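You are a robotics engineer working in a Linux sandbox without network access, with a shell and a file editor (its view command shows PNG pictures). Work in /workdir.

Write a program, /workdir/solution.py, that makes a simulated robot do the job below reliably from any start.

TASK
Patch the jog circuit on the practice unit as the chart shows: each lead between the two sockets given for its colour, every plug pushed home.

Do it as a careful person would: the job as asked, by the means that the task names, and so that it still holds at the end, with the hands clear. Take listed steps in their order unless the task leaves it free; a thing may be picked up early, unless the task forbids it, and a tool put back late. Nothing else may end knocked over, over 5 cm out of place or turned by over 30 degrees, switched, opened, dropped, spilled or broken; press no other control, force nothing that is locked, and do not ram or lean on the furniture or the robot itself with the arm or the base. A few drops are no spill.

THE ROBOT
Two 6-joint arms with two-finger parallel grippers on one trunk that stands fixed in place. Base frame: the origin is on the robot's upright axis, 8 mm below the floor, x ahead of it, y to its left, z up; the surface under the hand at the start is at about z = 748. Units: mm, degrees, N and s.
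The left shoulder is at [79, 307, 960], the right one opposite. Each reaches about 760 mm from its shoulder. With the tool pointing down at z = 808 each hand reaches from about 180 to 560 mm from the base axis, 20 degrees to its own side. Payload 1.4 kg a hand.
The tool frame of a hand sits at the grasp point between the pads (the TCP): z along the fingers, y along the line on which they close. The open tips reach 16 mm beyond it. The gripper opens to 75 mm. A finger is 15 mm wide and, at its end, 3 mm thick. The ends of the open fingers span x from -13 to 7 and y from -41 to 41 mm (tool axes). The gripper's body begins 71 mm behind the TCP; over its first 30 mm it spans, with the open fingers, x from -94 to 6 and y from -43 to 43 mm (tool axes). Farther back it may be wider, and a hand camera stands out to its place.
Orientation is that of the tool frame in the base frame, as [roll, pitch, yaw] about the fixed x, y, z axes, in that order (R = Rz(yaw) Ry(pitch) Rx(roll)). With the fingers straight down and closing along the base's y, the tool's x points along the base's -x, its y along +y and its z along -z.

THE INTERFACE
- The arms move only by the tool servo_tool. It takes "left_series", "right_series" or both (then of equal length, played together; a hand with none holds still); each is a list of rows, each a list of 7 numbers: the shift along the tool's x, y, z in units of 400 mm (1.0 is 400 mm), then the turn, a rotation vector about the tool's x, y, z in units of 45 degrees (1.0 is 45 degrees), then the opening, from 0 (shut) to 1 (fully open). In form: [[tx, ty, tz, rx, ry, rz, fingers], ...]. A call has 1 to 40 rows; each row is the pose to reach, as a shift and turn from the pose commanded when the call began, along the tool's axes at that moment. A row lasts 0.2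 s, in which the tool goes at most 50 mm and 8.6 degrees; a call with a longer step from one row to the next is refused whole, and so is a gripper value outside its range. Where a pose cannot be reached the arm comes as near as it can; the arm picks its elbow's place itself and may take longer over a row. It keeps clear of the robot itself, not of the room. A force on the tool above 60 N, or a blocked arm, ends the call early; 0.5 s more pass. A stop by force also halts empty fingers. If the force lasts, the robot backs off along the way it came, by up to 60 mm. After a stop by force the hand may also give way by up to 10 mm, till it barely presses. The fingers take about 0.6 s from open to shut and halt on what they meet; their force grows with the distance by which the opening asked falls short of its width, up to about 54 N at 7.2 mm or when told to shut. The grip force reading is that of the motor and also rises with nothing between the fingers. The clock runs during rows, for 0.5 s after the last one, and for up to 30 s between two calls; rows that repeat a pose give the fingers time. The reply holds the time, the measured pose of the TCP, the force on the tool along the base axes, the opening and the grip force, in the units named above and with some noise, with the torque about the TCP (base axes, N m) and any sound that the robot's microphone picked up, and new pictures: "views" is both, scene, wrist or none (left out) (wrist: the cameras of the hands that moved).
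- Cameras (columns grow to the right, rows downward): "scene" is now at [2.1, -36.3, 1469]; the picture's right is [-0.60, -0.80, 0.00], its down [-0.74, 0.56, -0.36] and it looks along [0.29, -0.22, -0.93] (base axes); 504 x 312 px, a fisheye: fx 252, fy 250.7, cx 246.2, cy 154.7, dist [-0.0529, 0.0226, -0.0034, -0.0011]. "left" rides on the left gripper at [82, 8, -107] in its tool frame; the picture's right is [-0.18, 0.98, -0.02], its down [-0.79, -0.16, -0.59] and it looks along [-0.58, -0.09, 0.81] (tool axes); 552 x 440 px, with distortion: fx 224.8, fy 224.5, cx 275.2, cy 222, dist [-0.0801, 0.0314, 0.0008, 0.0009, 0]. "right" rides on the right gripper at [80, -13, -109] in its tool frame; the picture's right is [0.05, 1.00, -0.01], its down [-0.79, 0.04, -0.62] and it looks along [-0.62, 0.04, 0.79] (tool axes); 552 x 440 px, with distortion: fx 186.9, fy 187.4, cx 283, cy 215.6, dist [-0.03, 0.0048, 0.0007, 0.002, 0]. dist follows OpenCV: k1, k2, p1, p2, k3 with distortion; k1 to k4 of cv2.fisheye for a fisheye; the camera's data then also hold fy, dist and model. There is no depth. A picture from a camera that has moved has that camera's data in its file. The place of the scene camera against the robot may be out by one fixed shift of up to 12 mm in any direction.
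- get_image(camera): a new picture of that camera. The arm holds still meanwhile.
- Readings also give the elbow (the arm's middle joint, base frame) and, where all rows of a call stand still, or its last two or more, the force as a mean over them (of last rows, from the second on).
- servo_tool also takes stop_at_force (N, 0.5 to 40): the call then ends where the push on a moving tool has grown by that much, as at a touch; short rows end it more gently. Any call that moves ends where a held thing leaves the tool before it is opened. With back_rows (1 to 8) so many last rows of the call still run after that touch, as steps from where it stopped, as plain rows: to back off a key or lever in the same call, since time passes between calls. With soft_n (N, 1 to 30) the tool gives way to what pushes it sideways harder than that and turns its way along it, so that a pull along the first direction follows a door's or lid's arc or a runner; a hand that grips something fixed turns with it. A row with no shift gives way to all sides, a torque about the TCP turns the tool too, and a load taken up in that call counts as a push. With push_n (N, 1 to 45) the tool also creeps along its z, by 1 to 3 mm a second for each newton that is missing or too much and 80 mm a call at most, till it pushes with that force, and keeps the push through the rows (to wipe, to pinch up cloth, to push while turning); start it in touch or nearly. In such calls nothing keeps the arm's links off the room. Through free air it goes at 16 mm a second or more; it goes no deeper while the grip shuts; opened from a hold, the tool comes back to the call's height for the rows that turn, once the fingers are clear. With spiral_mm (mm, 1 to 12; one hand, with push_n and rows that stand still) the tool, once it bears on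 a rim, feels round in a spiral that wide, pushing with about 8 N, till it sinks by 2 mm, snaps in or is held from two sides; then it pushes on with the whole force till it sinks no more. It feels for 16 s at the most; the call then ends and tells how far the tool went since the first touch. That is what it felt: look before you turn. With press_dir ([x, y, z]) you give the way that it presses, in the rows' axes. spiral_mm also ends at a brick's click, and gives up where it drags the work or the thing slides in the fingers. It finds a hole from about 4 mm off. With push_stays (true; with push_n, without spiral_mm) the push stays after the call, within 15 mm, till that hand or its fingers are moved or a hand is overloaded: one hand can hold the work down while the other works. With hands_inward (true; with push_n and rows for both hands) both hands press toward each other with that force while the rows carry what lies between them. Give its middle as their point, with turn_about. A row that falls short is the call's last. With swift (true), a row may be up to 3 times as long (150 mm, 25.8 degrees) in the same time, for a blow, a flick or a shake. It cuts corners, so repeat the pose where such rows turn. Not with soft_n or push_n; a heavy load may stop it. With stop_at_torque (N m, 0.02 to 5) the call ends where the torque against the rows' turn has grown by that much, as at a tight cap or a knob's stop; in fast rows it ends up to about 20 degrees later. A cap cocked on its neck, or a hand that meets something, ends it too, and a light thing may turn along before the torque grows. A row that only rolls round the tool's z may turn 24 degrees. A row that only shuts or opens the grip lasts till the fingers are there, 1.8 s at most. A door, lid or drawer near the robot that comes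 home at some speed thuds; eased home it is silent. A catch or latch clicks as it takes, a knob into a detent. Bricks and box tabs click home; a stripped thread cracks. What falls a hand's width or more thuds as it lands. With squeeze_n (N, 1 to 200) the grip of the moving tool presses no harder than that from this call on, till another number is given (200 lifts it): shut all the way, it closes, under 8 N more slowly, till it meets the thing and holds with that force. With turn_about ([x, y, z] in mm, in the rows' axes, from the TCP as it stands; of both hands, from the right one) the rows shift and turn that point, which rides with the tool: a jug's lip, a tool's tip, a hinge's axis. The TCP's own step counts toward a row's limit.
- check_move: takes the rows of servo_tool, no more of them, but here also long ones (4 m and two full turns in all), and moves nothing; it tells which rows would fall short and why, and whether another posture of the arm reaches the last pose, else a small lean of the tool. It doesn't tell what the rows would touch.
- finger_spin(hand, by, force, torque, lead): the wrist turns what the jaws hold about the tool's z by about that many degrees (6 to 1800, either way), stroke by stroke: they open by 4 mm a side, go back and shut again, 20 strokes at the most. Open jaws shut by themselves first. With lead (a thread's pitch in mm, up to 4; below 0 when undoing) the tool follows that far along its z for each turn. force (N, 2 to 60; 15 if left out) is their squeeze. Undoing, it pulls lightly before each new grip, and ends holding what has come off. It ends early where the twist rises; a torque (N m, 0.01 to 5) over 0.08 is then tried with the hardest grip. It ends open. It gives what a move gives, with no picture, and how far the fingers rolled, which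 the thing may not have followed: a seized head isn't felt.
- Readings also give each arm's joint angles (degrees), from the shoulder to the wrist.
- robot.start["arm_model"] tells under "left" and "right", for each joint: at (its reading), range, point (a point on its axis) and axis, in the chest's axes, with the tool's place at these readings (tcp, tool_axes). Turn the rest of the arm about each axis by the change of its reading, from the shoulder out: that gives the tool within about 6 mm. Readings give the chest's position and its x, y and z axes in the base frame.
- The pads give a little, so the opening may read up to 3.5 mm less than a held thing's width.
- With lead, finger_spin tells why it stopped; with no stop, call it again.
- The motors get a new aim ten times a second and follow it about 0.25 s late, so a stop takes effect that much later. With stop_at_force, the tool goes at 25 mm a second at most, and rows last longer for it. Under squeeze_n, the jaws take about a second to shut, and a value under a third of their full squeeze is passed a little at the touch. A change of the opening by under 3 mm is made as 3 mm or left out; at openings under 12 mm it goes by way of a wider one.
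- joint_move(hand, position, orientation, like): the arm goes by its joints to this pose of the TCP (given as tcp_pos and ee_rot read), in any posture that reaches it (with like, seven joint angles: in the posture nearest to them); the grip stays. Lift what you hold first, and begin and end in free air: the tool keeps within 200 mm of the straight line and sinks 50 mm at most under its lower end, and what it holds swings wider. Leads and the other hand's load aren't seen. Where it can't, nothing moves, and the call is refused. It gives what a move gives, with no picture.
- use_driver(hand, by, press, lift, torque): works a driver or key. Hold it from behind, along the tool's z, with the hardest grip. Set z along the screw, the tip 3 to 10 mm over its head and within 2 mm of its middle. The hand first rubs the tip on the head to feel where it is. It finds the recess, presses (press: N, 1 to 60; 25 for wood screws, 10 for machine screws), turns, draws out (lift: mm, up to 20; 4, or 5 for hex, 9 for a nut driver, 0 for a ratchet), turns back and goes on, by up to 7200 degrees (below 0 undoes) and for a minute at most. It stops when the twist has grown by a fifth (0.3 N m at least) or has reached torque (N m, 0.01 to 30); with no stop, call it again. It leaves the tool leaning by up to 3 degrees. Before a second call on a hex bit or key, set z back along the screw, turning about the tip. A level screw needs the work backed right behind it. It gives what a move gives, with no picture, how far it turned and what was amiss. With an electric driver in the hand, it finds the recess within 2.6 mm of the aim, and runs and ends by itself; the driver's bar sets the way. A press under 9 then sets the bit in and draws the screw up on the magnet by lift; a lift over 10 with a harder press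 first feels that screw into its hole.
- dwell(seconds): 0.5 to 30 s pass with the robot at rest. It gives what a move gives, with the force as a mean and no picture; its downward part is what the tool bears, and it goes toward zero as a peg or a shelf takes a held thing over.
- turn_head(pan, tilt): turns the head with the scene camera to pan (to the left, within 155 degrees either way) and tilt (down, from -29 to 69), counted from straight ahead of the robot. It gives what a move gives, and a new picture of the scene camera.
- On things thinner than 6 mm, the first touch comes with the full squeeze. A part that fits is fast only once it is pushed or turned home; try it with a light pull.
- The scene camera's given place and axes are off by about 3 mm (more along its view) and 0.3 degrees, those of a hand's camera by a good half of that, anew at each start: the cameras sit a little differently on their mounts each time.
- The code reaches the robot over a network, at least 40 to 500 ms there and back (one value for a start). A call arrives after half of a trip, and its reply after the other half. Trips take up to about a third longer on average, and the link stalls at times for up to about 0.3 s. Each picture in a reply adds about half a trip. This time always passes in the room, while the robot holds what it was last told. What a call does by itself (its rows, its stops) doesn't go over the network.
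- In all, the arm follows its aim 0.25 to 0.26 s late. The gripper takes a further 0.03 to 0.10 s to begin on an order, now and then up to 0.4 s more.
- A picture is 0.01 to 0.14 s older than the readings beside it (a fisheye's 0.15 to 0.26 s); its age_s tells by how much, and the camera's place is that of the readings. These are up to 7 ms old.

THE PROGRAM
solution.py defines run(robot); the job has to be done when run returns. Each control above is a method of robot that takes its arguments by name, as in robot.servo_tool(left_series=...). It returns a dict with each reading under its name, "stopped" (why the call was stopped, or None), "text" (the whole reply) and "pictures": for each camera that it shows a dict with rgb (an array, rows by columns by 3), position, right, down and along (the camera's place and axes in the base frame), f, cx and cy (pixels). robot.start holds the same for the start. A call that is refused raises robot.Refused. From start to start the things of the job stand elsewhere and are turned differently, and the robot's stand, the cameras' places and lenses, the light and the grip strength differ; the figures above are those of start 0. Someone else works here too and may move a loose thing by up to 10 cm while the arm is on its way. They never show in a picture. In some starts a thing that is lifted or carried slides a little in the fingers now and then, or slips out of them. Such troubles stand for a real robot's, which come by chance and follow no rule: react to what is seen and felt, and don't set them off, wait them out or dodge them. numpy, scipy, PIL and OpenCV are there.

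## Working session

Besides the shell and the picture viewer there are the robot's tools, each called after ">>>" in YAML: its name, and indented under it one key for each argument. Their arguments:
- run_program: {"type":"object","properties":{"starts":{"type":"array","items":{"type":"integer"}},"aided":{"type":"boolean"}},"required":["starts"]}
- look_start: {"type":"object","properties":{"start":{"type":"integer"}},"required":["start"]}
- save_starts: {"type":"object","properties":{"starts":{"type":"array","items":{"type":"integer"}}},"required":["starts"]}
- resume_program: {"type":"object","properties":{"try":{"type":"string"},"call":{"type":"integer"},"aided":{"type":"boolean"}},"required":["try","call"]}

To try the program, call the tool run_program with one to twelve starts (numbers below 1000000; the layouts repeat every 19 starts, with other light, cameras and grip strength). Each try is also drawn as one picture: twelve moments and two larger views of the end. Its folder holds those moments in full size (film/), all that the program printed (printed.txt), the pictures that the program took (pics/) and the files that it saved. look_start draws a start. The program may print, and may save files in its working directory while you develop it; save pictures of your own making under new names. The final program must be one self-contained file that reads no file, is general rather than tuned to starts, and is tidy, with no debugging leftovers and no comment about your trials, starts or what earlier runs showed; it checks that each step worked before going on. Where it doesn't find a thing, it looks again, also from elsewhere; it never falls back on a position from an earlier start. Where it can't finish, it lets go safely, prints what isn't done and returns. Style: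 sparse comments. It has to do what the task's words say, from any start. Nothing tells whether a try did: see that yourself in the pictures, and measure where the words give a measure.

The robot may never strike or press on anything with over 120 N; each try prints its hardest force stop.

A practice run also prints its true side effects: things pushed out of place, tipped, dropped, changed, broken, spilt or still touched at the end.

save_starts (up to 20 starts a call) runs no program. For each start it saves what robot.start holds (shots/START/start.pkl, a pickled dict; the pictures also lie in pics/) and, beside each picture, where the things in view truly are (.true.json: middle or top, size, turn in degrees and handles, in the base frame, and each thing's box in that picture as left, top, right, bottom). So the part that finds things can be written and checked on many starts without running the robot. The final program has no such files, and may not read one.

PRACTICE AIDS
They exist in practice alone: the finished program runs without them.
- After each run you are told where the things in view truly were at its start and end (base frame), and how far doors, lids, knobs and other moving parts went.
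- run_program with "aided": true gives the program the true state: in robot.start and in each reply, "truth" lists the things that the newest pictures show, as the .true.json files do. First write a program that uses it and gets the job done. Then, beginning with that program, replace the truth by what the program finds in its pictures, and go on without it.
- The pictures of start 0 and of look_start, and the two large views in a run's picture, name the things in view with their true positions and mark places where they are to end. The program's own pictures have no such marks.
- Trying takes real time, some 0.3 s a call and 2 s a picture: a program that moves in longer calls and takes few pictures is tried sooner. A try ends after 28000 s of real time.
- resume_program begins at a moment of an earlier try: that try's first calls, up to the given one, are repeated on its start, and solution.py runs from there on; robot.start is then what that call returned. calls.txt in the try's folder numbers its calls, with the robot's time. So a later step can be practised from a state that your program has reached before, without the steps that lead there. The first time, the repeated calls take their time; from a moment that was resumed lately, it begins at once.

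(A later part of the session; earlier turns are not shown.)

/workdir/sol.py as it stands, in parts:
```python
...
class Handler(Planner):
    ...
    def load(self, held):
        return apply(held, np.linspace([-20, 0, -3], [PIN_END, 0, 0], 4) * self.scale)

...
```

```bash
cd /workdir && cat src/25_plug.py src/27_chart.py build.py ed.py sm.py lg.py sl.py rp.py
```

```text
def outline_distance(outline, pixels):
    """Signed distance of pixels from the convex hull of some picture points."""
    hull = outline[cv2.convexHull(outline.astype(np.float32), returnPoints=False).ravel()]
    edges = np.roll(hull, -1, 0) - hull
    normals = edges[:, ::-1] * [1, -1] / (np.linalg.norm(edges, axis=1, keepdims=True) + 1e-9)
    return (pixels @ normals.T - (hull * normals).sum(1)).max(1)


def soft_inside(distance, blur):
    return 1 / (1 + np.exp(np.clip(distance / blur, -30, 30)))


def fingertip_offset(view, backdrop, width, side):
    """How many pixels a fingertip lies from where it is expected, or None if it isn't seen cleanly."""
    wedge = np.array([[7, .3, 16], [7, 2.9, 16], [-8, .3, 16], [7, 7, -6], [-29, 0, -6], [-29, 7, -6]])
    outline = view.pixels(apply(view.tool, (wedge + [0, width / 2, 0]) * [1, side, 1]))
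    guess = np.array([0, 0, 1.5, 50])
    for reach in (12, 8):
        cols, rows = np.meshgrid(np.arange(-reach, reach + 1), np.arange(3 - reach, reach + 1))
        pixels = np.c_[cols.ravel(), rows.ravel()] + (outline[:2].mean(0) + guess[:2]).round().astype(int)
        grey, behind = (picture.grey[pixels[:, 1], pixels[:, 0]] for picture in (view, backdrop))

        def misfit(x):
            return behind + (x[3] - behind) * soft_inside(outline_distance(outline + x[:2], pixels), x[2]) - grey

        fit = least_squares(misfit, guess, bounds=([-12, -12, 0.3, 0], [12, 12, 2, 120]), x_scale=[1, 1, 1, 10])
        guess = fit.x
    dbg('tip', guess, 100 * fit.fun.std() / (behind.mean() - guess[3]))  # DEV
    return guess[:2] if fit.fun.std() < 0.12 * (behind.mean() - guess[3]) else None


def ring(x, radius):
    angles = np.linspace(0, 2 * np.pi, 16, endpoint=False)
    return np.c_[np.full(16, x), radius * np.cos(angles), radius * np.sin(angles)]


# Plug frame: origin in the middle of the barrel, x toward the pin.
BARREL = np.r_[ring(BARREL_HALF, BARREL_RADIUS), ring(-11, BARREL_RADIUS + 0.2), ring(-BARREL_HALF, 5.6)]
RELIEF = np.r_[ring(0, 4.5), ring(-BARREL_HALF, 4.0), ring(RELIEF_END, 2.3)]
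CORD = np.r_[ring(0, 1.8), ring(RELIEF_END - 22, 1.8)]


def colour_maps(view, bench_colour):
    """For each lead colour, how much of it each pixel has beyond the bench's own colour."""
    relative = (view.rgb + 6) / (bench_colour + 6).astype(np.float32)
    hue, saturation, _ = np.moveaxis(cv2.cvtColor(cv2.GaussianBlur(relative, (0, 0), 0.7), cv2.COLOR_RGB2HSV), -1, 0)
    strength = np.ptp(relative, axis=-1) / np.sqrt(relative.max(-1) + 0.1)
    maps = {}
    for colour, centre in HUES.items():
        gate = np.clip(((34 if colour in ("red", "yellow") else 44) - abs(wrap(hue - centre))) / 10, 0, 1)
        gain = {"green": 1.6, "blue": 1.1}.get(colour, 1.0)
        vivid = cv2.dilate(((gate > 0.5) & (saturation * gain ** 0.5 > 0.38)).astype(np.uint8), disc(2))
        maps[colour] = gain * strength * gate * np.maximum(vivid, np.clip((saturation - 0.15) / 0.25, 0, 1))
    return maps


class Outline:
    """Compares a plug pose with the coloured pixels around it in one picture."""

    def __init__(self, view, colour, plug, scale, margin=5.0):
        self.view, self.scale = view, scale
        solids = [apply(plug, part * scale) for part in (BARREL, RELIEF)]
        self.zoom = view.focal[0] / max(unapply(view.pose, plug[:3, 3])[2], 40)
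        near = view.cover(solids, max(3, margin * self.zoom))
        rows, cols = np.nonzero(near & (view.open > 0) & (view.vivid < view.colours[colour] + 0.25))
        self.pixels = np.c_[cols, rows].astype(float)
        inside, = view.sample(solids[0][None], np.ones_like(view.grey))
        self.visible = len(rows) / max(near.sum(), 1) * inside.min()
        amount = view.colours[colour][rows, cols]
        level = max(np.percentile(amount, 85), 0.25) if len(rows) else 1
        level = np.clip(cv2.dilate(view.colours[colour], disc(3))[rows, cols], 0.45 * level, level)
        self.seen = np.clip((amount / level - 0.15) / 0.7, 0, 1)

    def drawn(self, plug, blur=0.45):
        return soft_inside(np.min([outline_distance(self.view.pixels(apply(plug, part * self.scale)), self.pixels)
                                   for part in (BARREL, RELIEF, CORD)], 0), blur)

    def misfit(self, plug, blur=0.45):
        return self.drawn(plug, blur) - self.seen

    def overlap(self, plug):
        drawn = self.drawn(plug)
        return np.minimum(drawn, self.seen).sum() / max(np.maximum(drawn, self.seen).sum(), 1)


def moved_plug(plug, step):
    """The plug shifted along its own axes, then turned by a yaw and a pitch."""
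    return plug @ frame(step[:3], heading(step[3], step[4]))


def fit_plug(views, colour, plug, scale, doubt):
    """Fits a plug to the pictures, each of its five freedoms held by its doubt; gives pose and overlap."""
    step, doubt = np.zeros(5), np.array(doubt, float)
    for margin, blur in ((7, 1.2), (4, 0.45)):
        outlines = [Outline(view, colour, moved_plug(plug, step), scale, margin) for view in views]
        outlines = [outline for outline in outlines if len(outline.seen) > 40]
        if not outlines:
            return plug, 0.0

        def misfit(x):
            return np.concatenate([*(o.misfit(moved_plug(plug, x), blur) / 0.6 for o in outlines), x / doubt])

        step = least_squares(misfit, step, x_scale=[1, 1, 1, 3, 3], max_nfev=15, ftol=1e-4).x
    return moved_plug(plug, step), min(o.overlap(moved_plug(plug, step)) for o in outlines)


def plug_kernel(yaw, scale):
    x, y = np.meshgrid(np.arange(-48.0, 49, 2), np.arange(-48.0, 49, 2), indexing="ij")
    along, across, _ = np.moveaxis(np.stack([x, y, 0 * x], -1) @ heading(yaw) / scale, -1, 0)
    zones = [(1.0, (abs(along) < 16) & (abs(across) < 5.5)),
             (-0.9, (abs(along) < 26) & (abs(abs(across) - 17) < 4)),
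             (-0.4, (abs(along - 36) < 6) & (abs(across) < 7)),
             (-0.3, (abs(along + 38) < 8) & (abs(abs(across) - 9) < 3)),
             (0.3, (abs(along + 33) < 9) & (abs(across) < 2.5))]
    return sum(weight * zone / zone.sum() for weight, zone in zones).astype(np.float32)


def find_plugs(view, colour, scale, low=(-260, -440), high=(210, 440), height=0):
    """The plugs of one colour that lie loose in an area, with how well each fits; the best first."""
    x, y = np.meshgrid(np.arange(low[0], high[0], 2.0), np.arange(low[1], high[1], 2.0), indexing="ij")
    grid = np.stack([x, y, 0 * x + height + BARREL_RADIUS * scale], -1)
    amount, = view.sample(grid, np.clip(view.colours[colour] * view.loose / 0.25 - 0.4, 0, 1).astype(np.float32))
    cloth = cv2.dilate(cv2.erode((amount > 0.4).astype(np.uint8), disc(9)), disc(17)) > 0
    yaws = np.arange(0, 360, 15)
    scores = np.array([cv2.filter2D(amount, -1, plug_kernel(yaw, scale)) for yaw in yaws])
    rays = view.pose[:3, 3] - grid
    steep = rays[..., 2] > 0.4 * np.linalg.norm(rays, axis=-1)
    best = scores.max(0) * (steep & ~cloth & ((x < 15) | (abs(y) > UNIT_HALF * scale - 15)))
    peaks = np.argwhere((best == ndimage.maximum_filter(best, 13)) & (best > 0.5))
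    found = []
    for i, j in sorted(peaks, key=lambda peak: -best[tuple(peak)])[:5]:
        fits = [fit_plug([view], colour, frame(grid[i, j], heading(yaws[scores[:, i, j].argmax()] + flip)), scale,
                         [10, 10, 0.1, 20, 0.3]) for flip in (0, 180)]
        plug, overlap = max(fits, key=lambda fit: fit[1])
        overlap -= max(0, 0.85 - Outline(view, colour, plug, scale).visible) / 2
        view.note = getattr(view, 'note', []) + [(plug, best[i, j], fits[0][1], fits[1][1], overlap)]  # DEV
        if overlap > 0.6 and all(apart(plug, other) > 11 for other, _ in found):
            found.append((plug, overlap))
    return sorted(found, key=lambda fit: -fit[1])


def read_chart(view):
    """The sockets for each colour, from the chart's row of ten dots, and that row's frame; or None."""
    y, z = np.meshgrid(np.arange(400.0, -400, -1.5), np.arange(190.0, -30, -1.5))
    grid = np.stack([240 + 0.6 * z, y, z], -1)
    rgb, clear = view.sample(grid, view.rgb, view.open)
    paper = cv2.blur(cv2.morphologyEx(cv2.blur(rgb, (3, 3)), cv2.MORPH_CLOSE, disc(11)), (5, 5))
    tinted = cv2.GaussianBlur((rgb + 4) / (paper + 4), (0, 0), 1)
    ink = cv2.GaussianBlur(cv2.morphologyEx((1 - tinted.min(-1)) * clear, cv2.MORPH_OPEN, disc(2)), (0, 0), 2.5)
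    spots = np.nonzero((ink == ndimage.maximum_filter(ink, 9)) & (ink > 0.22))
    eye = view.pose[:3, 3]
    rays = grid[spots] - eye
    rays /= np.linalg.norm(rays, axis=1, keepdims=True)
    hue, saturation, _ = cv2.cvtColor(cv2.blur(tinted, (3, 3)), cv2.COLOR_RGB2HSV)[spots].T
    names = [min(HUES, key=lambda name: abs(wrap(h - HUES[name]))) if s > 0.27 else None
             for h, s in zip(hue, saturation)]
    best = (0.008, None)
    for first, last in itertools.permutations(grid[spots] - eye, 2):
        _, across, rise = first - last
        if not 230 < across < 500 or abs(rise) > 0.25 * across:
            continue
        for skew in np.linspace(-0.12, 0.12, 13):
            row = np.linspace(first * (1 + skew), last * (1 - skew), 10)
            misses = np.linalg.norm(row[:, None] / np.linalg.norm(row, axis=1)[:, None, None] - rays, axis=-1)
            wiring = {name: [k for k, spot in enumerate(misses.argmin(1)) if names[spot] == name] for name in HUES}
            if misses.min(1).max() < best[0] and all(len(pair) == 2 for pair in wiring.values()):
                row *= DOT_ROW / np.linalg.norm(row[0] - row[-1])
                best = (misses.min(1).max(), (wiring, frame(eye + row.mean(0), heading(yaw_of(row[0] - row[-1]) - 90))))
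                view.note = (1000 * best[0], 100 * ink[spots][misses.argmin(1)].min(), 100 * saturation[misses.argmin(1)], len(rays))  # DEV
    return best[1]


import glob,sys,re
mode=sys.argv[1] if len(sys.argv)>1 else 'dev'
s=''.join(open(f).read() for f in sorted(glob.glob('src/[0-9]*.py'))).replace('@LETTERING@',open('lettering.txt').read())
open('sol.py','w').write(s)
if mode=='final': s=''.join(l for l in s.splitlines(True) if not l.rstrip().endswith('# DEV')).rstrip()+'\n'
elif mode=='lib': sys.exit()
else:
    if mode!='dev': s+=open(mode).read()
    s+=open('devtail.py').read()
open('solution.py','w').write(s)
def sub(f,a,b):
    import glob
    f=glob.glob(f'/workdir/src/{f}*')[0]
    s=open(f).read(); assert s.count(a)==1,(f,s.count(a),a); open(f,'w').write(s.replace(a,b))
def func(f,name,new):
    import glob,re
    f=glob.glob(f'/workdir/src/{f}*')[0]
    L=open(f).read().split('\n')
    I=[i for i,l in enumerate(L) if re.match(r'\s*(def|class) %s\b'%name,l)]; assert len(I)==1,(name,I)
    i=I[0]; ind=len(L[i])-len(L[i].lstrip()); j=i+1
    while j<len(L) and (not L[j].strip() or len(L[j])-len(L[j].lstrip())>ind): j+=1
    k=j
    while not L[k-1].strip(): k-=1
    L[i:(k if new.strip() else j)]=new.strip('\n').split('\n') if new.strip() else []
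    open(f,'w').write('\n'.join(L))
import sys,re,glob
def nums(s): return [float(x) for x in re.findall(r'-?\d+\.?\d*',s)]
def I(v): return ','.join('%d'%round(x) for x in v)
for arg in sys.argv[1:]:
  run,_,st=arg.partition('/')
  for d in sorted(glob.glob(f'runs/{int(run):03d}_start{st or "*"}')):
    print('\n==',d[5:],end='')
    for l in open(d+'/dbg.txt'):
        m=re.match(r'\[(\d+) (\d+)s\] (.*)',l)
        if not m: continue
        i,t,s=m.groups(); B=re.findall(r'\[([^\]]*)\]',s)
        if s.startswith('PLAN'):
            w=s.split(); g=re.search(r'\((.*?)\)',s); a=re.search(r'(left|right)',s)
            print('\n%s %s%s %s(%s) @%s%s'%(i,w[1][0],w[2],a and a.group(1)[0].upper(),g and g.group(1).replace(' ',''),I([nums(B[1])[k] for k in (0,1,3)]),' >'+I([nums(B[2])[k] for k in (0,1,3)]) if len(B)>2 else ''),end=' ')
        elif s.startswith('down'): print('d%s:%s'%(s.split()[1],I(nums(B[1])[:2])),end=' ')
        elif s.startswith('press'):
            w=s.split(); f=float(w[1])
            if f==0: print('|e'+(I(nums(B[-1])) if 'err [' in s else ''),end=' ')
            print('%d:%.1f%s'%(f,float(w[2]),'*' if re.search(r'\] True err',s) else ''),end=' ')
        elif s.startswith('seated'): print('seat%.1f'%nums(B[0])[0],end=' ')
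        elif s.startswith(('TROUBLE','ROUTE','NOTE')): print('<%s %s>'%(i,s[:70].replace('TROUBLE ','')),end=' ')
        elif s.startswith('SURPRISE'): print('S!',end=' ')
        elif s.startswith('REPLY') and s!="REPLY ['heard: snap']": print('<%s %s>'%(i,re.sub(r'stopped in row \d+ \(\w+ hand\): |the ','',s[8:])[:28]),end=' ')
print()
import pickle,cv2,glob,numpy as np
def load(run):
    run,_,st=str(run).partition('/')
    d=glob.glob(f'/workdir/runs/{int(run):03d}_start{st or "*"}')[0]
    log=pickle.load(open(d+'/log.pkl','rb'))
    return log
def pic(log,i,cam=None):
    p=log[i][2]['pictures']; p=p[cam] if cam else list(p.values())[0]
    return dict(p,rgb=cv2.imdecode(p['rgb'],cv2.IMREAD_COLOR))
def reply(log,i):
    r=dict(log[i][2]); r['pictures']={k:pic(log,i,k) for k in r['pictures']}; return r
def things(log,name,upto=None):
    d={}
    for n,kw,r in log[:upto]:
        for t in r.get('truth') or []:
            if t['name']==name: d[tuple(t['centre'])]=t
    return list(d.values())
def save(name,ims,cols):
    h=max(i.shape[0] for i in ims); w=max(i.shape[1] for i in ims)
    rows=(len(ims)+cols-1)//cols
    out=np.zeros((h*rows,w*cols,3),np.uint8)
    for k,i in enumerate(ims):
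        i=np.clip(i,0,255).astype(np.uint8)
        if i.ndim==2: i=np.dstack([i]*3)
        out[k//cols*h:k//cols*h+i.shape[0],k%cols*w:k%cols*w+i.shape[1]]=i
    cv2.imwrite(name,out[...,::-1])
if __name__=='__main__':
    import sys
    log=load(sys.argv[1]); ims=[]; ids=[]
    for a in sys.argv[3:]:
        if '-' in a: ids+=range(int(a.split('-')[0]),int(a.split('-')[1])+1)
        else: ids.append(int(a))
    for i in ids:
        if i>=len(log): break
        for cam in log[i][2]['pictures']:
            im=pic(log,i,cam)['rgb']
            if cam!='scene': im=im[::-1,::-1].copy()
            cv2.putText(im,f'{i} {cam}',(5,20),0,0.7,(255,0,255),2); ims.append(im)
    cols=int(sys.argv[2])
    if cols>3: ims=[cv2.resize(i,None,fx=3/cols,fy=3/cols,interpolation=cv2.INTER_AREA) for i in ims]
    save('/workdir/v/m.png',ims,cols)
from lg import *
import sys
from sol import *
log=load(sys.argv[1]); a,b=map(int,sys.argv[2].split('-')); colour=sys.argv[3]; side=sys.argv[4]
U0=None
for i in range(a,b+1):
    n,kw,r=log[i]
    T=r.get('truth') or []
    u=[t for t in T if t['name']=='practice unit']
    f=r.get(side+'_mean force',r.get(side+'_contact_force'))
    s=f'{i} {r["time"]:.0f} tcp {np.array(r[side+"_tcp_pos"])} F {np.array(f)} w {r[side+"_grip_width"]}'
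    if u:
        u=u[0]; U=frame([*u['centre'][:2],u['foot_top_z'][0]],heading(u['yaw']+90))@frame([-u['size'][1]/2,0,0])
        P=[t for t in T if t['name']==colour+' practice plug' and np.linalg.norm(np.array(t['centre'])-r[side+"_tcp_pos"])<45]
        s+=f' unit {u["centre"][:2]} {u["yaw"]+90}'+''.join(f' plug {unapply(U,t["centre"])} {t["yaw"]-u["yaw"]} {t["tilt"]}' for t in P)
    print(s,'SNAP' if 'snap' in r['text'] else '')
"""replay a run's pictures through the Cell"""
from lg import *
import sol,time,sys
from sol import *
sol.dbg=lambda *a:None
class Rob: pass
def replay(run,upto,keep=None):
    log=load(run); rob=Rob(); rob.start=reply(log,0); c=Job(rob); views={}; last=None
    for i in range(1,min(upto+1,len(log))):
        n,kw,_=log[i]; r=reply(log,i)
        if 'scene' in r['pictures'] and n=='get_image' and c.state[0]==0:
            s,f=c.face.search(View(r['pictures']['scene']),742)
            if s>.6: unit,scale=f; c.believe(np.r_[unit[:3,3],yaw_of(unit[:3,0]),scale,c.state[5:]])
        for side in SIDES:
            if side in r['pictures']:
                a=c.arms[side]; w=a.width; a.take_readings(next(log[j][2] for j in range(i,-1,-1) if side+'_ee_rot' in log[j][2]))
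                tips=w>70 and a.width<40 and last is not None and len(kw.get(side+'_series',[]))==2
                v=c.look(a,r,tips or np.linalg.norm(a.force)>8); v.arm=a; v.width=a.width; v.truth=r.get('truth'); v.scale=c.scale
                if tips: c.sight_tips(a,v,last)
                sol.NOW[2]=v.truth; err('red',np.eye(4)); v.unit=sol.NOW[4]
                last=v
                if keep is None or i in keep: views[i]=v
    return log,c,views
def true_plugs(v,colour):
    out=[]
    for t in v.truth or []:
        if t['name']==colour+' practice plug':
            out.append(np.linalg.inv(v.unit)@frame(t['centre'],heading(t['yaw']+90,t['tilt']-90)))
    return out
def crop(v,P,z=6,r=40,solids=(BARREL,RELIEF),img=None,draw=True):
    u=v.pixels(P[:3,3]).round().astype(int)
    im=v.rgb if img is None else np.dstack([img]*3)
    im=cv2.getRectSubPix(np.clip(im,0,255).astype(np.uint8),(2*r+1,2*r+1),(float(u[0]),float(u[1])))
    im=cv2.resize(im,None,fx=z,fy=z,interpolation=cv2.INTER_CUBIC)
    for s in solids if draw else []:
        q=((v.pixels(apply(P,s*v.scale))-u+r+.5)*z-.5)
        cv2.polylines(im,[cv2.convexHull(q.round().astype(np.int32))],True,(255,0,255),1)
    return im[::-1,::-1]
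```

```bash
cd /workdir && ls runs | tail -12; ls runs/014_start0 | head; cat devtail.py; python3 sm.py 14; cat runs/014_start0/printed.txt | head
```

```text
011_start3
012_start0
012_start11
012_start3
013_start11
013_start3
014_start0
014_start16
014_start18
014_start3
015_start11
015_start3
calls.txt
dbg.txt
film
film.png
log.pkl
pics
printed.txt
solution.py


_run = run
def run(robot):
    import pickle, traceback
    log = [('start', {}, robot.start)]
    class R:
        start = robot.start
        Refused = robot.Refused
        def __getattr__(self, name):
            def call(**kw):
                r = getattr(robot, name)(**kw)
                log.append((name, kw, r)); NOW[0] = len(log) - 1; NOW[1] = r.get('time', NOW[1]); NOW[2] = r.get('truth') or NOW[2]
                return r
            return call
    NOW[3] = open('dbg.txt', 'w')
    try:
        _run(R())
    except Exception:
        dbg(traceback.format_exc()); print("CRASH", traceback.format_exc().splitlines()[-1])
    finally:
        out = []
        for n, kw, r in log:
            r = dict(r); r['pictures'] = {k: dict(p, rgb=cv2.imencode('.png', np.asarray(p['rgb']))[1]) for k, p in r.get('pictures', {}).items()}
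            out.append((n, kw, r))
        pickle.dump(out, open('log.pkl', 'wb'))

== 014_start0
25 y7 R(31,0,0) @-102,243,83 d-0.78:0,0 |e-2,-1,1,-2,0 0:-0.8 5:4.5 10:8.8 15:12.6* seat1.4 
45 y8 R(31,-8,0) @-45,224,94 d-0.25:-2,-1 |e-4,-1,1,-3,1 0:-1.8 5:-1.8 10:4.4 15:9.4 19:11.2* seat1.4 
65 b3 R(31,0,0) @-89,-199,-80 d0.39:-2,0 |e-2,-1,-1,-1,0 0:0.9 5:2.7 10:6.8 15:8.6 19:12.6* seat0.8 
84 b1 R(31,0,-14) @-60,-161,-66 d12.23:-8,3 d24.31:-18,2 d35.72:-12,3 <98 the blue plug is not in the fingers> 
102 b1 R(31,0,-27) @-60,-161,-66 d12.79:-2,9 d20.03:-3,5 <112 the blue plug is not in the fingers> 
116 b1 R(31,0,-27) @-60,-160,-66 d12.73:-3,10 d20.31:-3,5 <126 the blue plug is not in the fingers> 
130 b1 R(31,0,-27) @-60,-160,-66 d12.59:-4,10 d20.74:-3,4 d25.23:-2,2 <144 the blue plug is not in the fingers> 
148 b1 R(31,0,-27) @-60,-161,-66 d12.75:-3,10 d20.56:-3,5 d25.41:-2,2 <162 the blue plug is not in the fingers> 
== 014_start16S! 
22 b3 L(14,0,0) @-146,-135,-117 >-95,-20,0 d-3.25:2,2 
39 b3 L(14,0,0) @-107,-159,-110 >-95,-200,0 d-1.85:2,1 
55 y7 L(31,8,-27) @-83,120,78 d0.21:-3,1 d0.64:-3,1 |e-5,-2,3,0,4 0:-4.1 5:-3.8 10:-3.7 15:0.1 19:0.3 -2:0.2 20:0.9 24:0.9 27:1.6 30:1.6 33:3.4 37:3.5 41:63.3 S! S! S! <88 the left hand does not line up with the socket> <89 held thing left tool; comman> <94 NOTE settle [-0.5  0.1 -0.3  0.  -0.1  0.1]> S! 
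98 y7 L(31,16,-27) @-134,59,76 d1.9:-5,2 d2.05:-3,1 d1.61:-4,0 S! S! <119 force on tool passed its lim> <119 the left hand did not get where it should> <125 NOTE settle [-0.   0.1  0.2 -0.  -0.   0. ]> 
131 y7 L(31,16,-14) @-137,69,51 d2.75:-6,1 d3.3:-4,0 d3.01:-4,0 S! <151 force on tool passed its lim> <151 the left hand did not get where it should> <157 NOTE settle [ 0.4 -0.   0.1 -0.   0.   0.2]> 
163 y7 L(26,16,0) @-137,76,47 d3.05:-7,-1 d3.7:-4,-1 d3.58:-2,0 S! S! S! <184 the left hand does not line up with the socket> 
193 y7 L(26,16,0) @-125,81,54 d3.55:-9,0 d3.77:-4,-2 d3.38:-3,-1 S! S! S! <215 the left hand does not line up with the socket> 
== 014_start18<5 right hand out of reach, app> <5 the right hand did not get where it should> <10 right hand out of reach, app> <10 the right hand did not get where it should> <15 right hand out of reach, app> <15 the right hand did not get where it should> <20 right hand out of reach, app> <20 the right hand did not get where it should> <25 right hand out of reach, app> <25 the right hand did not get where it should> <27 NOTE settle [-0.  -0.1 -0.1  0.1 -0.  -0. ]> 
== 014_start3
25 y7 L(31,0,0) @-91,229,95 d-2.0:2,0 |e0,0,-2,0,1 0:2.3 5:3.8 10:7.8 15:9.5 19:10.2 -2:10.2 20:10.5 24:13.0* seat1.1 
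49 y8 L(31,-8,0) @-45,212,89 d0.31:-1,0 |e-2,0,0,0,1 0:0.4 5:2.1 10:5.5 15:7.2 19:7.9 -2:7.9 20:8.2 24:10.9 27:12.6* seat1.0 
74 b3 L(31,0,0) @-106,-201,-96 d-0.59:-1,-1 |e0,1,-1,0,0 0:1.9 5:3.4 10:5.0 15:8.0 19:9.3 -2:9.2 20:9.6 24:10.8 27:13.1* seat0.0 
100 b1 L(31,0,0) @-56,-206,-95 d-1.28:1,0 |e-1,0,0,0,0 0:1.4 5:2.7 10:4.3 15:7.2 19:8.7 -2:8.6 20:9.0 24:9.3 27:9.7 30:11.0 33:13.4* seat0.9 
129 r0 L(14,0,180) @26,275,-164 >-70,240,-60 d-2.32:0,0 
145 r0 L(23,0,27) @-60,234,-122 d-0.88:0,0 |e-3,1,1,0,-1 0:-4.1 5:-4.2 10:-4.0 15:-3.9 19:-4.0 -2:-11.9 |e-4,1,1,0,0 0:-1.9 5:-0.3 10:0.5 15:3.6 19:4.7 -2:4.5 20:5.2 24:5.8 27:6.2 30:7.1 33:45.8 S! seat-0.8 
180 r6 L(31,0,-27) @-128,362,163 d-0.36:0,0 |e-4,1,1,0,1 0:-0.8 5:0.6 10:2.4 15:4.7 19:5.1 <199 NOTE slid> seat-6.4 seat-5.6 
204 r6 L(31,0,0) @-18,-59,0 |e-2,0,1,0,2 0:7.4 5:7.5 10:7.5 15:7.7 <213 NOTE slid> seat-6.6 <216 a red plug doesn't go home> seat-5.6 
217 r6 L(31,0,0) @-18,-59,0 |e-1,1,0,0,3 0:7.6 5:7.7 10:7.8 15:7.8 19:7.6 <227 NOTE slid> seat-6.5 <230 a red plug doesn't go home> seat-5.5 
231 r6 L(31,0,0) @-18,-59,0 |e-1,0,1,0,3 0:7.2 5:7.2 10:7.2 15:7.3 19:7.2 <246 NOTE slid> seat-6.6 <249 a red plug doesn't go home> seat-5.5 
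250 r6 L(31,0,0) @-18,-59,0 |e-1,0,1,0,3 0:7.8 5:7.8 10:7.9 15:7.9 19:7.8 <260 NOTE slid> seat-6.3 <263 a red plug doesn't go home> seat-5.5 
264 r6 L(31,0,0) @-18,-59,0 |e1,-1,1,1,3 0:8.5 5:8.5 10:8.6 15:8.6 19:8.4 <274 NOTE slid> seat-6.4 <277 a red plug doesn't go home> 
[3, 7, 8] 5
Not done: the blue lead, the green lead, the red lead. Last trouble: the blue plug is not in the fingers.
```

View /workdir/start0/pics/000_scene.png

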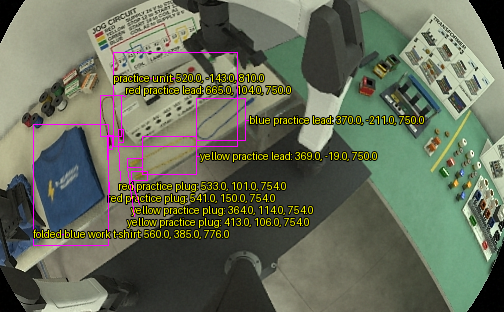

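View /workdir/runs/014_start3/film.png

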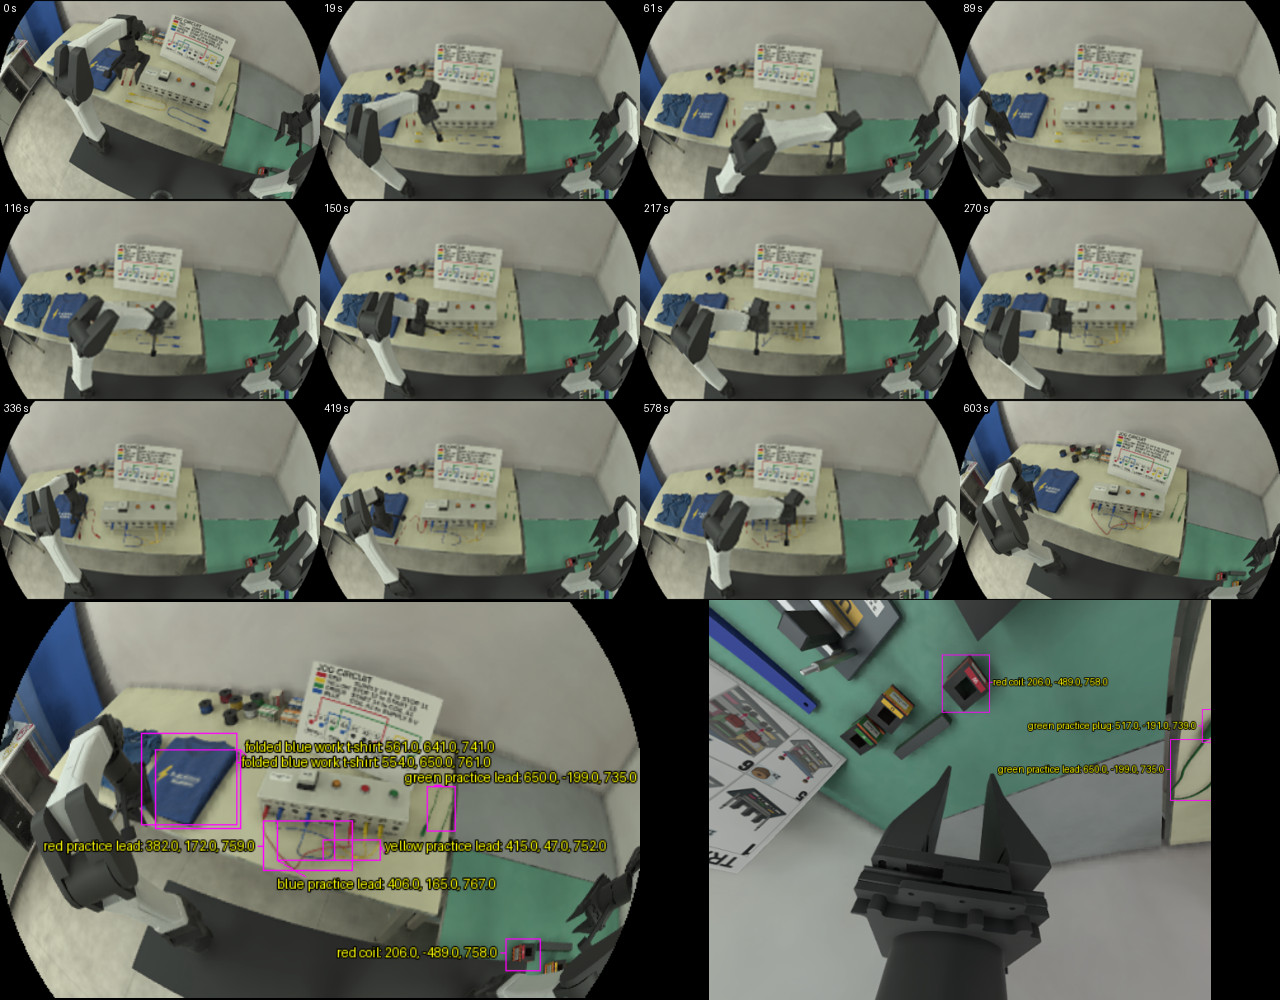

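```bash
cd /workdir && cat e7.py; cat t11.py; cat lay.py | head -40
```

```text
def run(robot):
    j=Job(robot); j.prepare(); j.next_plug()
    k=list(j.filled)[0]
    j.push_home(k,0); j.dip=0.22
    arm=[a for a in j.arms.values() if a.side not in j.parked][0]
    top=frame([20,SOCKETS[k,1]*j.scale*0.5,UNIT_HEIGHT*j.scale],hand_axes(0,15))@frame(-FINGERTIP)
    arm.opening=10
    j.travel(arm,shifted(top,30*UP))
    for d in (5,0,-3,-6,-9):
        j.move(arm,shifted(top,d*UP),speed=40,rest=2); dbg('NOTE touch',d,arm.force)
    j.move(arm,shifted(top,40*UP))
    j.push_home(k,0); j.dip=0.22
    j.park(arm); j.call('dwell',seconds=30)
    j.push_home(k,0)
    j.park(arm)
from lay import *
import time,sol
class Rob: pass
for n in (0,3,6,7,11,12,13,14,15,17,18,35):
    U,s,P,T=layout(n)
    rob=Rob(); rob.start=pickle.load(open(f'shots/{n}/start.pkl','rb')); j=Job(rob)
    j.believe(np.r_[U[:3,3],yaw_of(U[:3,0]),s,j.state[5:]])
    j.wiring=dict(red=[0,6],blue=[1,3],green=[2,9],yellow=[7,8]); j.chart=U@frame([280,0,90])
    j.workers=list(j.arms.values())
    for c in HUES:
        j.loose[c]=[np.linalg.inv(U)@p@(frame([13,0,0],heading(180)) if c in('green','blue') else np.eye(4)) for p in P[c]]
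    j.bench=cv2.convexHull(apply(U,[*corners([0,-UNIT_HALF,0],[UNIT_DEPTH,UNIT_HALF,0])*s,*(p[:3,3] for l in j.loose.values() for p in l)])[:,:2].astype(np.float32))
    out=[]
    j.survey=lambda c:None; j.pick=lambda a,c,p,g:out.append(f'{c[0]}{a.side[0].upper()}{"" if g==(31,0,0) else g}'.replace(' ','')); j.lay_down=lambda a,c,h,sp:out.append('>%d,%d,%d;'%(*sp[:2,3],round(yaw_of(sp[:3,0]))))
    j.insert=lambda a,c,h,k:(j.filled.__setitem__(k,c),out.append(f'>{k};'))
    sol.dbg=lambda *a:None
    t=time.time()
    try:
        for i in range(16):
            if j.open_leads(): j.next_plug()
    except Trouble as e: out.append(str(e))
    print(n,round(time.time()-t),''.join(out).replace(';','; '))
from sol import *
import pickle,json,glob
def truths(n):
    d={}
    for f in glob.glob(f'shots/{n}/**/*.true.json',recursive=True):
        j=json.load(open(f)); j=j if isinstance(j,list) else j.get('things',j)
        for t in j: d[(t['name'],tuple(t.get('centre',t.get('top',[]))))]=t
    return list(d.values())
def layout(n):
    T=[t for m in (n,) for t in truths(m)]
    u=[t for t in T if t['name']=='practice unit']
    if not u: return None
    u=u[0]; s=u['size'][0]/416.5
    U=frame([*u['centre'][:2],u['foot_top_z'][0]],heading(u['yaw']+90))@frame([-u['size'][1]/2,0,0])
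    P={c:[frame(t['centre'],heading(t['yaw']+90))@frame([-6.5,0,0]) for t in T if t['name']==c+' practice plug'] for c in HUES}
    return U,s,P,T
if __name__=='__main__':
  for n in list(range(20))+[22,35,37,38,41]:
    l=layout(n)
    if not l: print(n,None); continue
    U,s,P,T=l
    print(n,U[:3,3].round(),round(yaw_of(U[:3,0])),round(s,2),' | '.join(c[0]+' '+' '.join('(%d,%d,%d)'%(*unapply(U,p[:3,3])[:2],yaw_of(U[:3,:3].T@p[:3,0])) for p in P[c]) for c in P),{tuple(t['size']) for t in T if 'plug' in t['name']})
```

```bash
cd /workdir && python3 lg.py 14/0 3 65 84 85 86 87-90 && sed -n '/^\[84 /,/^\[98 /p' runs/014_start0/dbg.txt | cut -c1-170; python3 lay.py | cut -c1-200
```

```text
[84 215s] face right (21, 21) [ 0.1  0.2 -0.   0.  -0.  -0.2] 0.5 [ 463.2 -147.1  745.5   -2.7] 989.29
[84 215s] survey blue [ -59.9 -161.3    6.3  -66.3    0. ] 0.92 err [-1  2  0  0  0]
[84 215s] PLAN blue 1 [50, 96] right (31, 0, -14) [ -59.9 -161.3    6.3  -66.3    0. ] False
[85 220s] face none [-100.4  -31.2  129.9]
[85 220s] near [ -58.4 -163.7    6.3  -66.    -0.2] err [ 1 -1  0  0  0] [77.]
[86 223s] fit [ -59.9 -162.3    6.3  -66.7   -0.2] err [-1  1  0 -1  0] 0.84 0.73
[89 226s] face none [-97.6 -37.7  74.8]
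[89 226s] fit [ -68.3 -146.2   18.6  -85.2   -0.2] err [-11  16  13 -19   0] 0.35 0.67
[89 226s] down 12.23 [-6.4  1.2 30.7] [-8.4  3.3  0.4]
[90 228s] fit [ -64.6 -144.6   18.6  -66.7   -0.2] err [-5 19 13 -1  0] 0.73 0.77
[93 232s] fit [ -70.5 -126.8   30.7  -82.2   -0.2] err [-13  36  25 -16   0] 0.27 0.69
[93 232s] down 24.31 [-0.7 -3.8 17.8] [-18.    1.6   1.7]
[94 234s] face none [-101.9  -19.2  111.3]
[94 234s] fit [ -67.9 -134.8   30.6  -77.8   -0.2] err [-10  28  25 -12   0] 0.47 0.69
[97 238s] fit [ -50.1 -195.3   41.8  -73.2   -0.2] err [  8 -32  36  -7   0] 0.0 0.86
[97 238s] down 35.72 [-3.6 -0.3 22.7] [-11.7   2.6   0.8]
[98 240s] shut 0.0 [ 0.1 -0.2 18.3]
0 [ 458. -141.  748.] -2 0.99 r (73,243,172) (79,292,172) | y (-103,244,83) (-53,238,83) | g (82,-257,-27) (60,-301,-27) | b (-87,-212,100) (-37,-204,100) {(13.0, 13.0, 49.0)}
1 None
2 None
3 [453. 123. 732.] 0 0.98 r (23,274,-164) (9,322,-164) | y (-91,230,95) (-41,234,95) | g (70,-263,-14) (57,-312,-14) | b (-108,-215,84) (-58,-220,84) {(13.0, 13.0, 49.0)}
4 [515.  24. 741.] -5 0.88 r (102,250,-140) | y (-134,144,96) (-84,149,96) | g (81,-284,-9) | b (-52,-304,91) (-2,-301,91) {(11.0, 11.0, 43.0)}
5 None
6 [446. 171. 742.] 3 1.03 r (-65,226,175) (-60,276,175) | y (-83,134,69) (-36,117,69) | g (17,-253,-5) (13,-303,-5) | b (-118,-270,82) (-68,-277,82) {(13.0, 13.0, 51.0)}
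7 [475.  30. 734.] -8 0.93 r (-11,266,-144) (-40,307,-144) | y (-116,112,104) (-67,124,104) | g (21,-236,40) (53,-273,40) | b (-74,-219,129) (-36,-187,129) {(12.0, 12.0, 46.0)}
8 None
9 None
10 None
11 [469.  71. 735.] -6 0.93 r (-13,260,-164) (-26,308,-164) | y (-132,230,96) (-81,234,97) | g (37,-269,-6) (31,-319,-6) | b (-89,-156,101) (-39,-144,97) {(12.0, 12.0, 46.0)}
12 [516. 144. 746.] -6 1.01 r (36,268,-162) (20,314,-162) | y (-121,219,83) (-73,213,83) | g (17,-266,3) (19,-316,3) | b (-85,-164,88) (-35,-166,88) {(13.0, 13.0, 50.0)}
13 [470. -28. 743.] 9 1.01 r (-66,269,148) (-40,311,148) | y (-137,195,59) (-94,170,59) | g (-1,-255,-10) (-10,-305,-10) | b (-134,-160,108) (-87,-145,108) {(13.0, 13.0, 50.0)}
14 [503. -86. 741.] 5 0.91 r (49,266,162) (64,314,162) | y (-86,263,98) (-36,269,98) | g (-5,-247,-38) (-36,-287,-38) | b (-104,-173,100) (-55,-164,100) {(12.0, 12.0, 45.0)}
15 [ 474. -155.  742.] 4 1.02 r (108,269,162) (124,317,162) | y (-73,272,70) (-26,254,70) | g (-102,-240,-7) (-108,-289,-7) | b (-145,-136,79) (-95,-147,79) {(13.0, 13.0, 50.0)}
16 [390. 359. 747.] 57 0.91 r (82,226,-157) (63,272,-157) | y (-127,132,82) (-79,121,73) | g (-76,-232,15) (-62,-280,15) | b (-151,-144,62) {(12.0, 12.0, 45.0)}
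17 [468.  66. 737.] 12 0.91 r (62,275,168) (73,323,168) | y (-73,272,79) (-24,262,79) | g (-65,-233,16) (-51,-281,16) | b (-124,-166,99) (-76,-158,99) {(12.0, 12.0, 45.0)}
18 [ 393. -362.  736.] -39 0.95 r (3,287,157) (22,334,157) | y (-129,213,45) (-93,179,45) | g (-56,-223,16) (-42,-271,16) | b (-149,-156,102) (-100,-146,102) {(12.0, 12.0, 47.0)}
19 [ 458. -141.  748.] -2 0.99 r (73,243,172) (79,292,172) | y (-103,244,83) (-53,238,83) | g (82,-257,-27) (60,-301,-27) | b (-87,-212,100) (-37,-204,100) {(13.0, 13.0, 49.0)}
22 [453. 123. 732.] 0 0.98 r (23,274,-164) (9,322,-164) | y (-91,230,95) (-41,234,95) | g (70,-263,-14) (57,-311,-14) | b (-108,-215,84) (-58,-220,84) {(13.0, 13.0, 49.0)}
35 [390. 359. 747.] 57 0.91 r (82,226,-157) (63,272,-157) | y (-127,132,82) (-79,121,73) | g (-76,-232,15) (-62,-280,15) | b (-151,-144,62) (-111,-168,62) {(12.0, 12.0, 45.0)}
37 [ 393. -362.  736.] -39 0.95 r (3,287,157) (22,334,157) | y (-129,213,45) (-93,179,45) | g (-56,-223,16) (-42,-271,16) | b (-149,-156,102) (-100,-146,102) {(12.0, 12.0, 47.0)}
38 [ 458. -141.  748.] -2 0.99 r (73,243,172) (79,292,172) | y (-103,244,83) (-53,238,83) | g (60,-301,-27) | b (-87,-212,100) (-37,-204,100) {(13.0, 13.0, 49.0)}
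41 [453. 123. 732.] 0 0.98 r (23,274,-164) (9,322,-164) | y (-91,230,95) (-41,234,95) | g (70,-263,-14) (57,-311,-14) | b (-108,-215,84) (-58,-220,84) {(13.0, 13.0, 49.0)}
```

View /workdir/v/m.png

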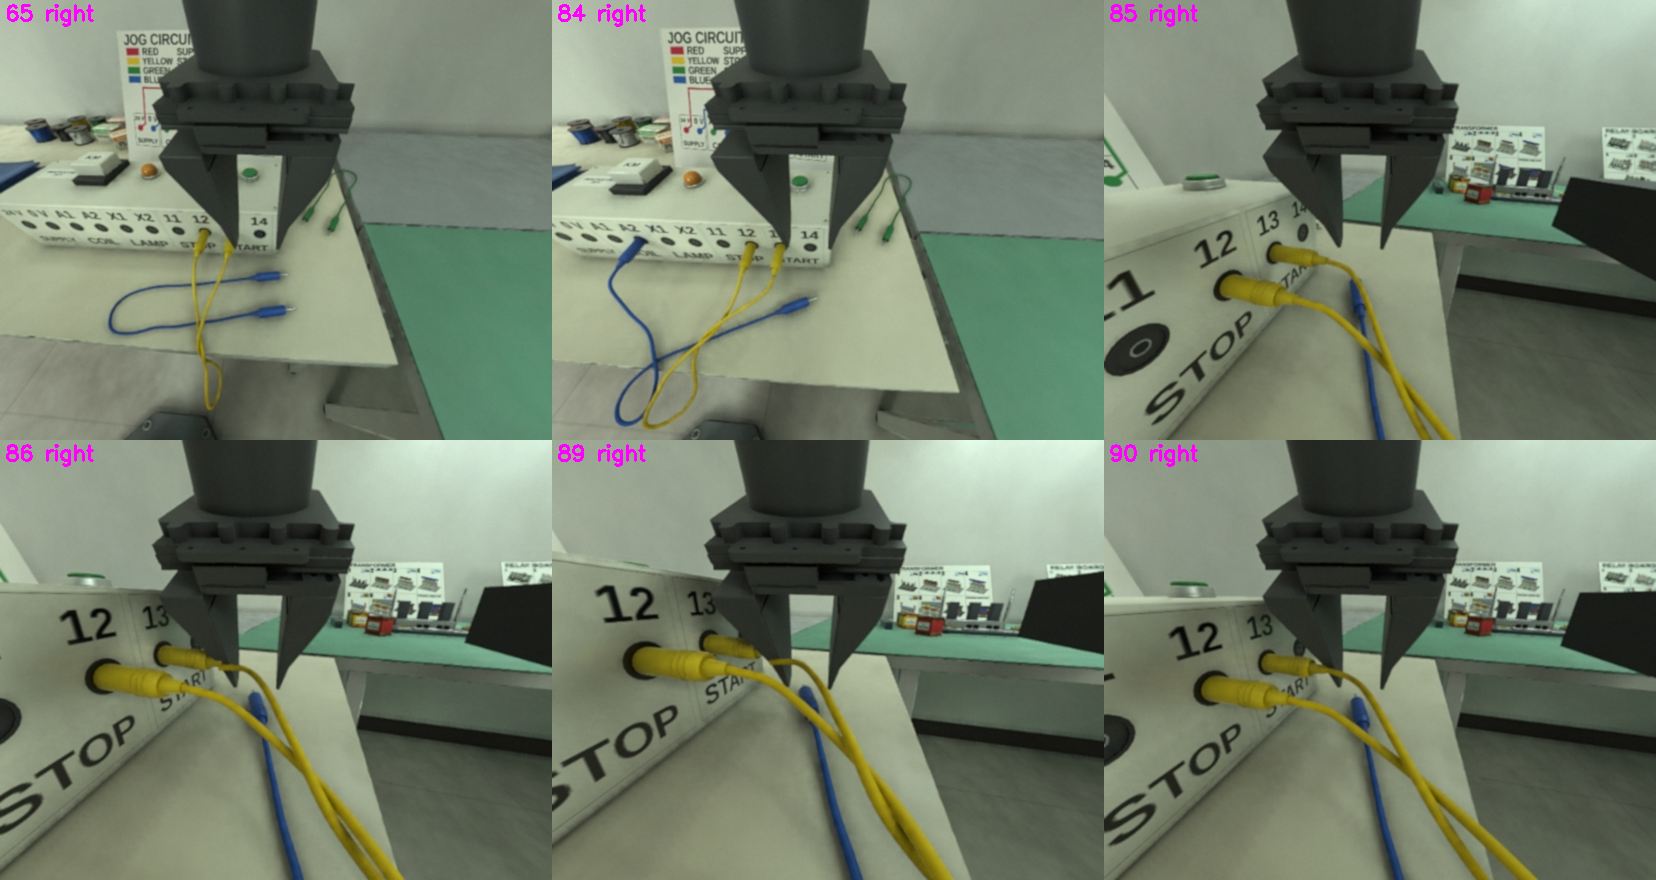

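```bash
cd /workdir && head -30 runs/014_start16/dbg.txt | cut -c1-170; head -8 runs/014_start18/dbg.txt | cut -c1-420; cat > t18.py <<'E'
from rp import *
log=load('14/18')
for i in range(1,7):
    n,kw,r=log[i]; print(i,n,[ (k,len(v)) for k,v in kw.items() if 'series' in k],r.get('right_tcp_pos'),r.get('right_ee_rot'),r.get('right_joint angles'))
E
python3 t18.py
```

```text
[4 7s] search score 0.92
[4 7s] unit [387.2 371.5 742.   57.2] 0.91
[5 10s] face none [-236.7   83.9  196. ]
[6 13s] tip [ 3.8 -1.5  2.   4.1] 12.48
[6 13s] tip [ 2.4 -1.4  1.   0. ] 10.35
[6 13s] tips False [0. 0. 0.]
[7 15s] face left (14, 14) [ 31.  -18.1  -0.4  -4.2   0.   -6.7] 14.02 [339.1 382.8 736.   58.6] 908.12
[8 17s] tip [ 3.5 -1.   0.3 34.4] 7.21
[8 17s] tip [ 2.1 -0.6  0.3 27.5] 8.66
[8 17s] tips True [ 0.9 -2.3 -2.5]
[9 20s] SURPRISE [-62.3  11.6 -26.5  -0.4  -0.5  -1.5] 182.36 (18, 18, 0.06238909679572083)
[9 20s] face left (18, 18) [-34.2   4.8 -14.9  -0.4  -0.5  -1.5] 7.12 [364.4 366.  745.1  57.7] 894.22
[10 26s] face left (29, 29) [-2.5  0.7 -4.7  0.6 -1.  -0. ] 6.56 [362.2 360.4 746.3  56. ] 893.06
[13 36s] face right (30, 30) [-39.7  13.8   9.6  -1.4   3.   -1.7] 16.62 [364.  369.6 746.   58.1] 906.39
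[14 37s] tip [-3.   2.5  0.3 40.1] 7.84
[14 37s] tip [-2.2  2.4  0.3 36.9] 14.69
[14 37s] tips False [ 0.7  1.5 -0.2]
[17 47s] chart {'red': [0, 6], 'yellow': [7, 8], 'green': [2, 9], 'blue': [1, 3]} [214.  -79.3  90.2  -7.7   0. ]
[18 50s] face left (26, 26) [-0.3  2.7  0.3  0.   0.4  0.4] 3.79 [365.1 369.7 746.9  57.6] 909.02
[19 58s] face left (30, 30) [-11.9   9.    1.   -0.1  -0.2  -1.5] 21.41 [370.3 370.8 751.3  58. ] 927.26
[20 64s] face left (24, 24) [ 4.5 -2.5 -1.4  0.7  0.1  0.2] 28.6 [370.8 370.5 753.9  57.7] 929.18
[21 70s] face left (11, 11) [-2.1  1.5 -1.9 -0.3  0.5  0.8] 12.05 [371.4 370.1 754.7  57.5] 928.48
[21 70s] survey red [  64.5  279.     5.9 -157.3    0. ] 0.91 err [1 6 0 0 0]
[21 70s] survey red [  84.6  232.3    5.9 -157.4    0. ] 0.91 err [2 5 0 0 0]
[21 70s] survey yellow [-128.2  129.4    5.8   82.1    0. ] 0.93 err [ 0 -3  0  0  0]
[21 70s] survey yellow [-80.6 118.6   5.8  74.2  -0. ] 0.92 err [-1 -3  0  0  0]
[21 70s] survey green [ -63.  -234.7    5.9 -162.9    0. ] 0.89 err [ 1 -6  0  1  0]
[21 70s] survey green [ -48.3 -284.     5.9 -162.5    0. ] 0.88 err [ 1 -7  0  1  0]
[21 70s] survey blue [-147.6 -135.8    5.9 -117.1   -0. ] 0.93 err [-2 -3  0  0 -1]
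[21 70s] survey blue [-106.9 -160.6    5.9 -116.5   -0. ] 0.93 err [-1 -4  0  1  0]
[4 6s] search score 0.94
[4 6s] unit [ 388. -363.  742.  -39.] 0.94
[5 9s] REPLY ["right hand out of reach, approached as far as the arm can: row 6 (row 6: the arm would meet the robot's body; short by 11.0 mm and 2.0 degrees)"]
[5 9s] TROUBLE the right hand did not get where it should
[9 13s] search score 0.9
[9 13s] unit [ 388.6 -362.3  742.   -39. ] 0.94
[10 16s] REPLY ["right hand out of reach, approached as far as the arm can: row 6 (row 6: the arm would meet the robot's body; short by 12.0 mm and 3.0 degrees)"]
[10 16s] TROUBLE the right hand did not get where it should
1 servo_tool [('left_series', 8)] [272.2, -398.4, 1034.6] [-180.0, -0.1, 179.7] [-21.1, 1.7, 0.0, 90.4, 88.0, 90.0, -20.8]
2 servo_tool [('right_series', 8)] [229.2, -472.3, 1000.0] [-179.7, 9.8, 135.1] [-45.3, -6.0, 0.0, 104.8, 71.4, 90.2, -0.4]
3 turn_head [] [229.1, -472.4, 999.9] [-179.7, 9.8, 135.1] [-45.3, -6.0, 0.0, 104.8, 71.4, 90.2, -0.4]
4 get_image [] None None None
5 servo_tool [('right_series', 9)] [245.5, -408.1, 914.1] [-176.8, 29.9, 141.2] [-25.0, -29.8, 0.0, 143.6, 37.7, 100.0, 12.2]
6 servo_tool [('left_series', 1)] [245.5, -408.1, 914.1] [-176.8, 29.9, 141.2] [-25.0, -29.7, 0.0, 143.6, 37.7, 100.0, 12.1]
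```

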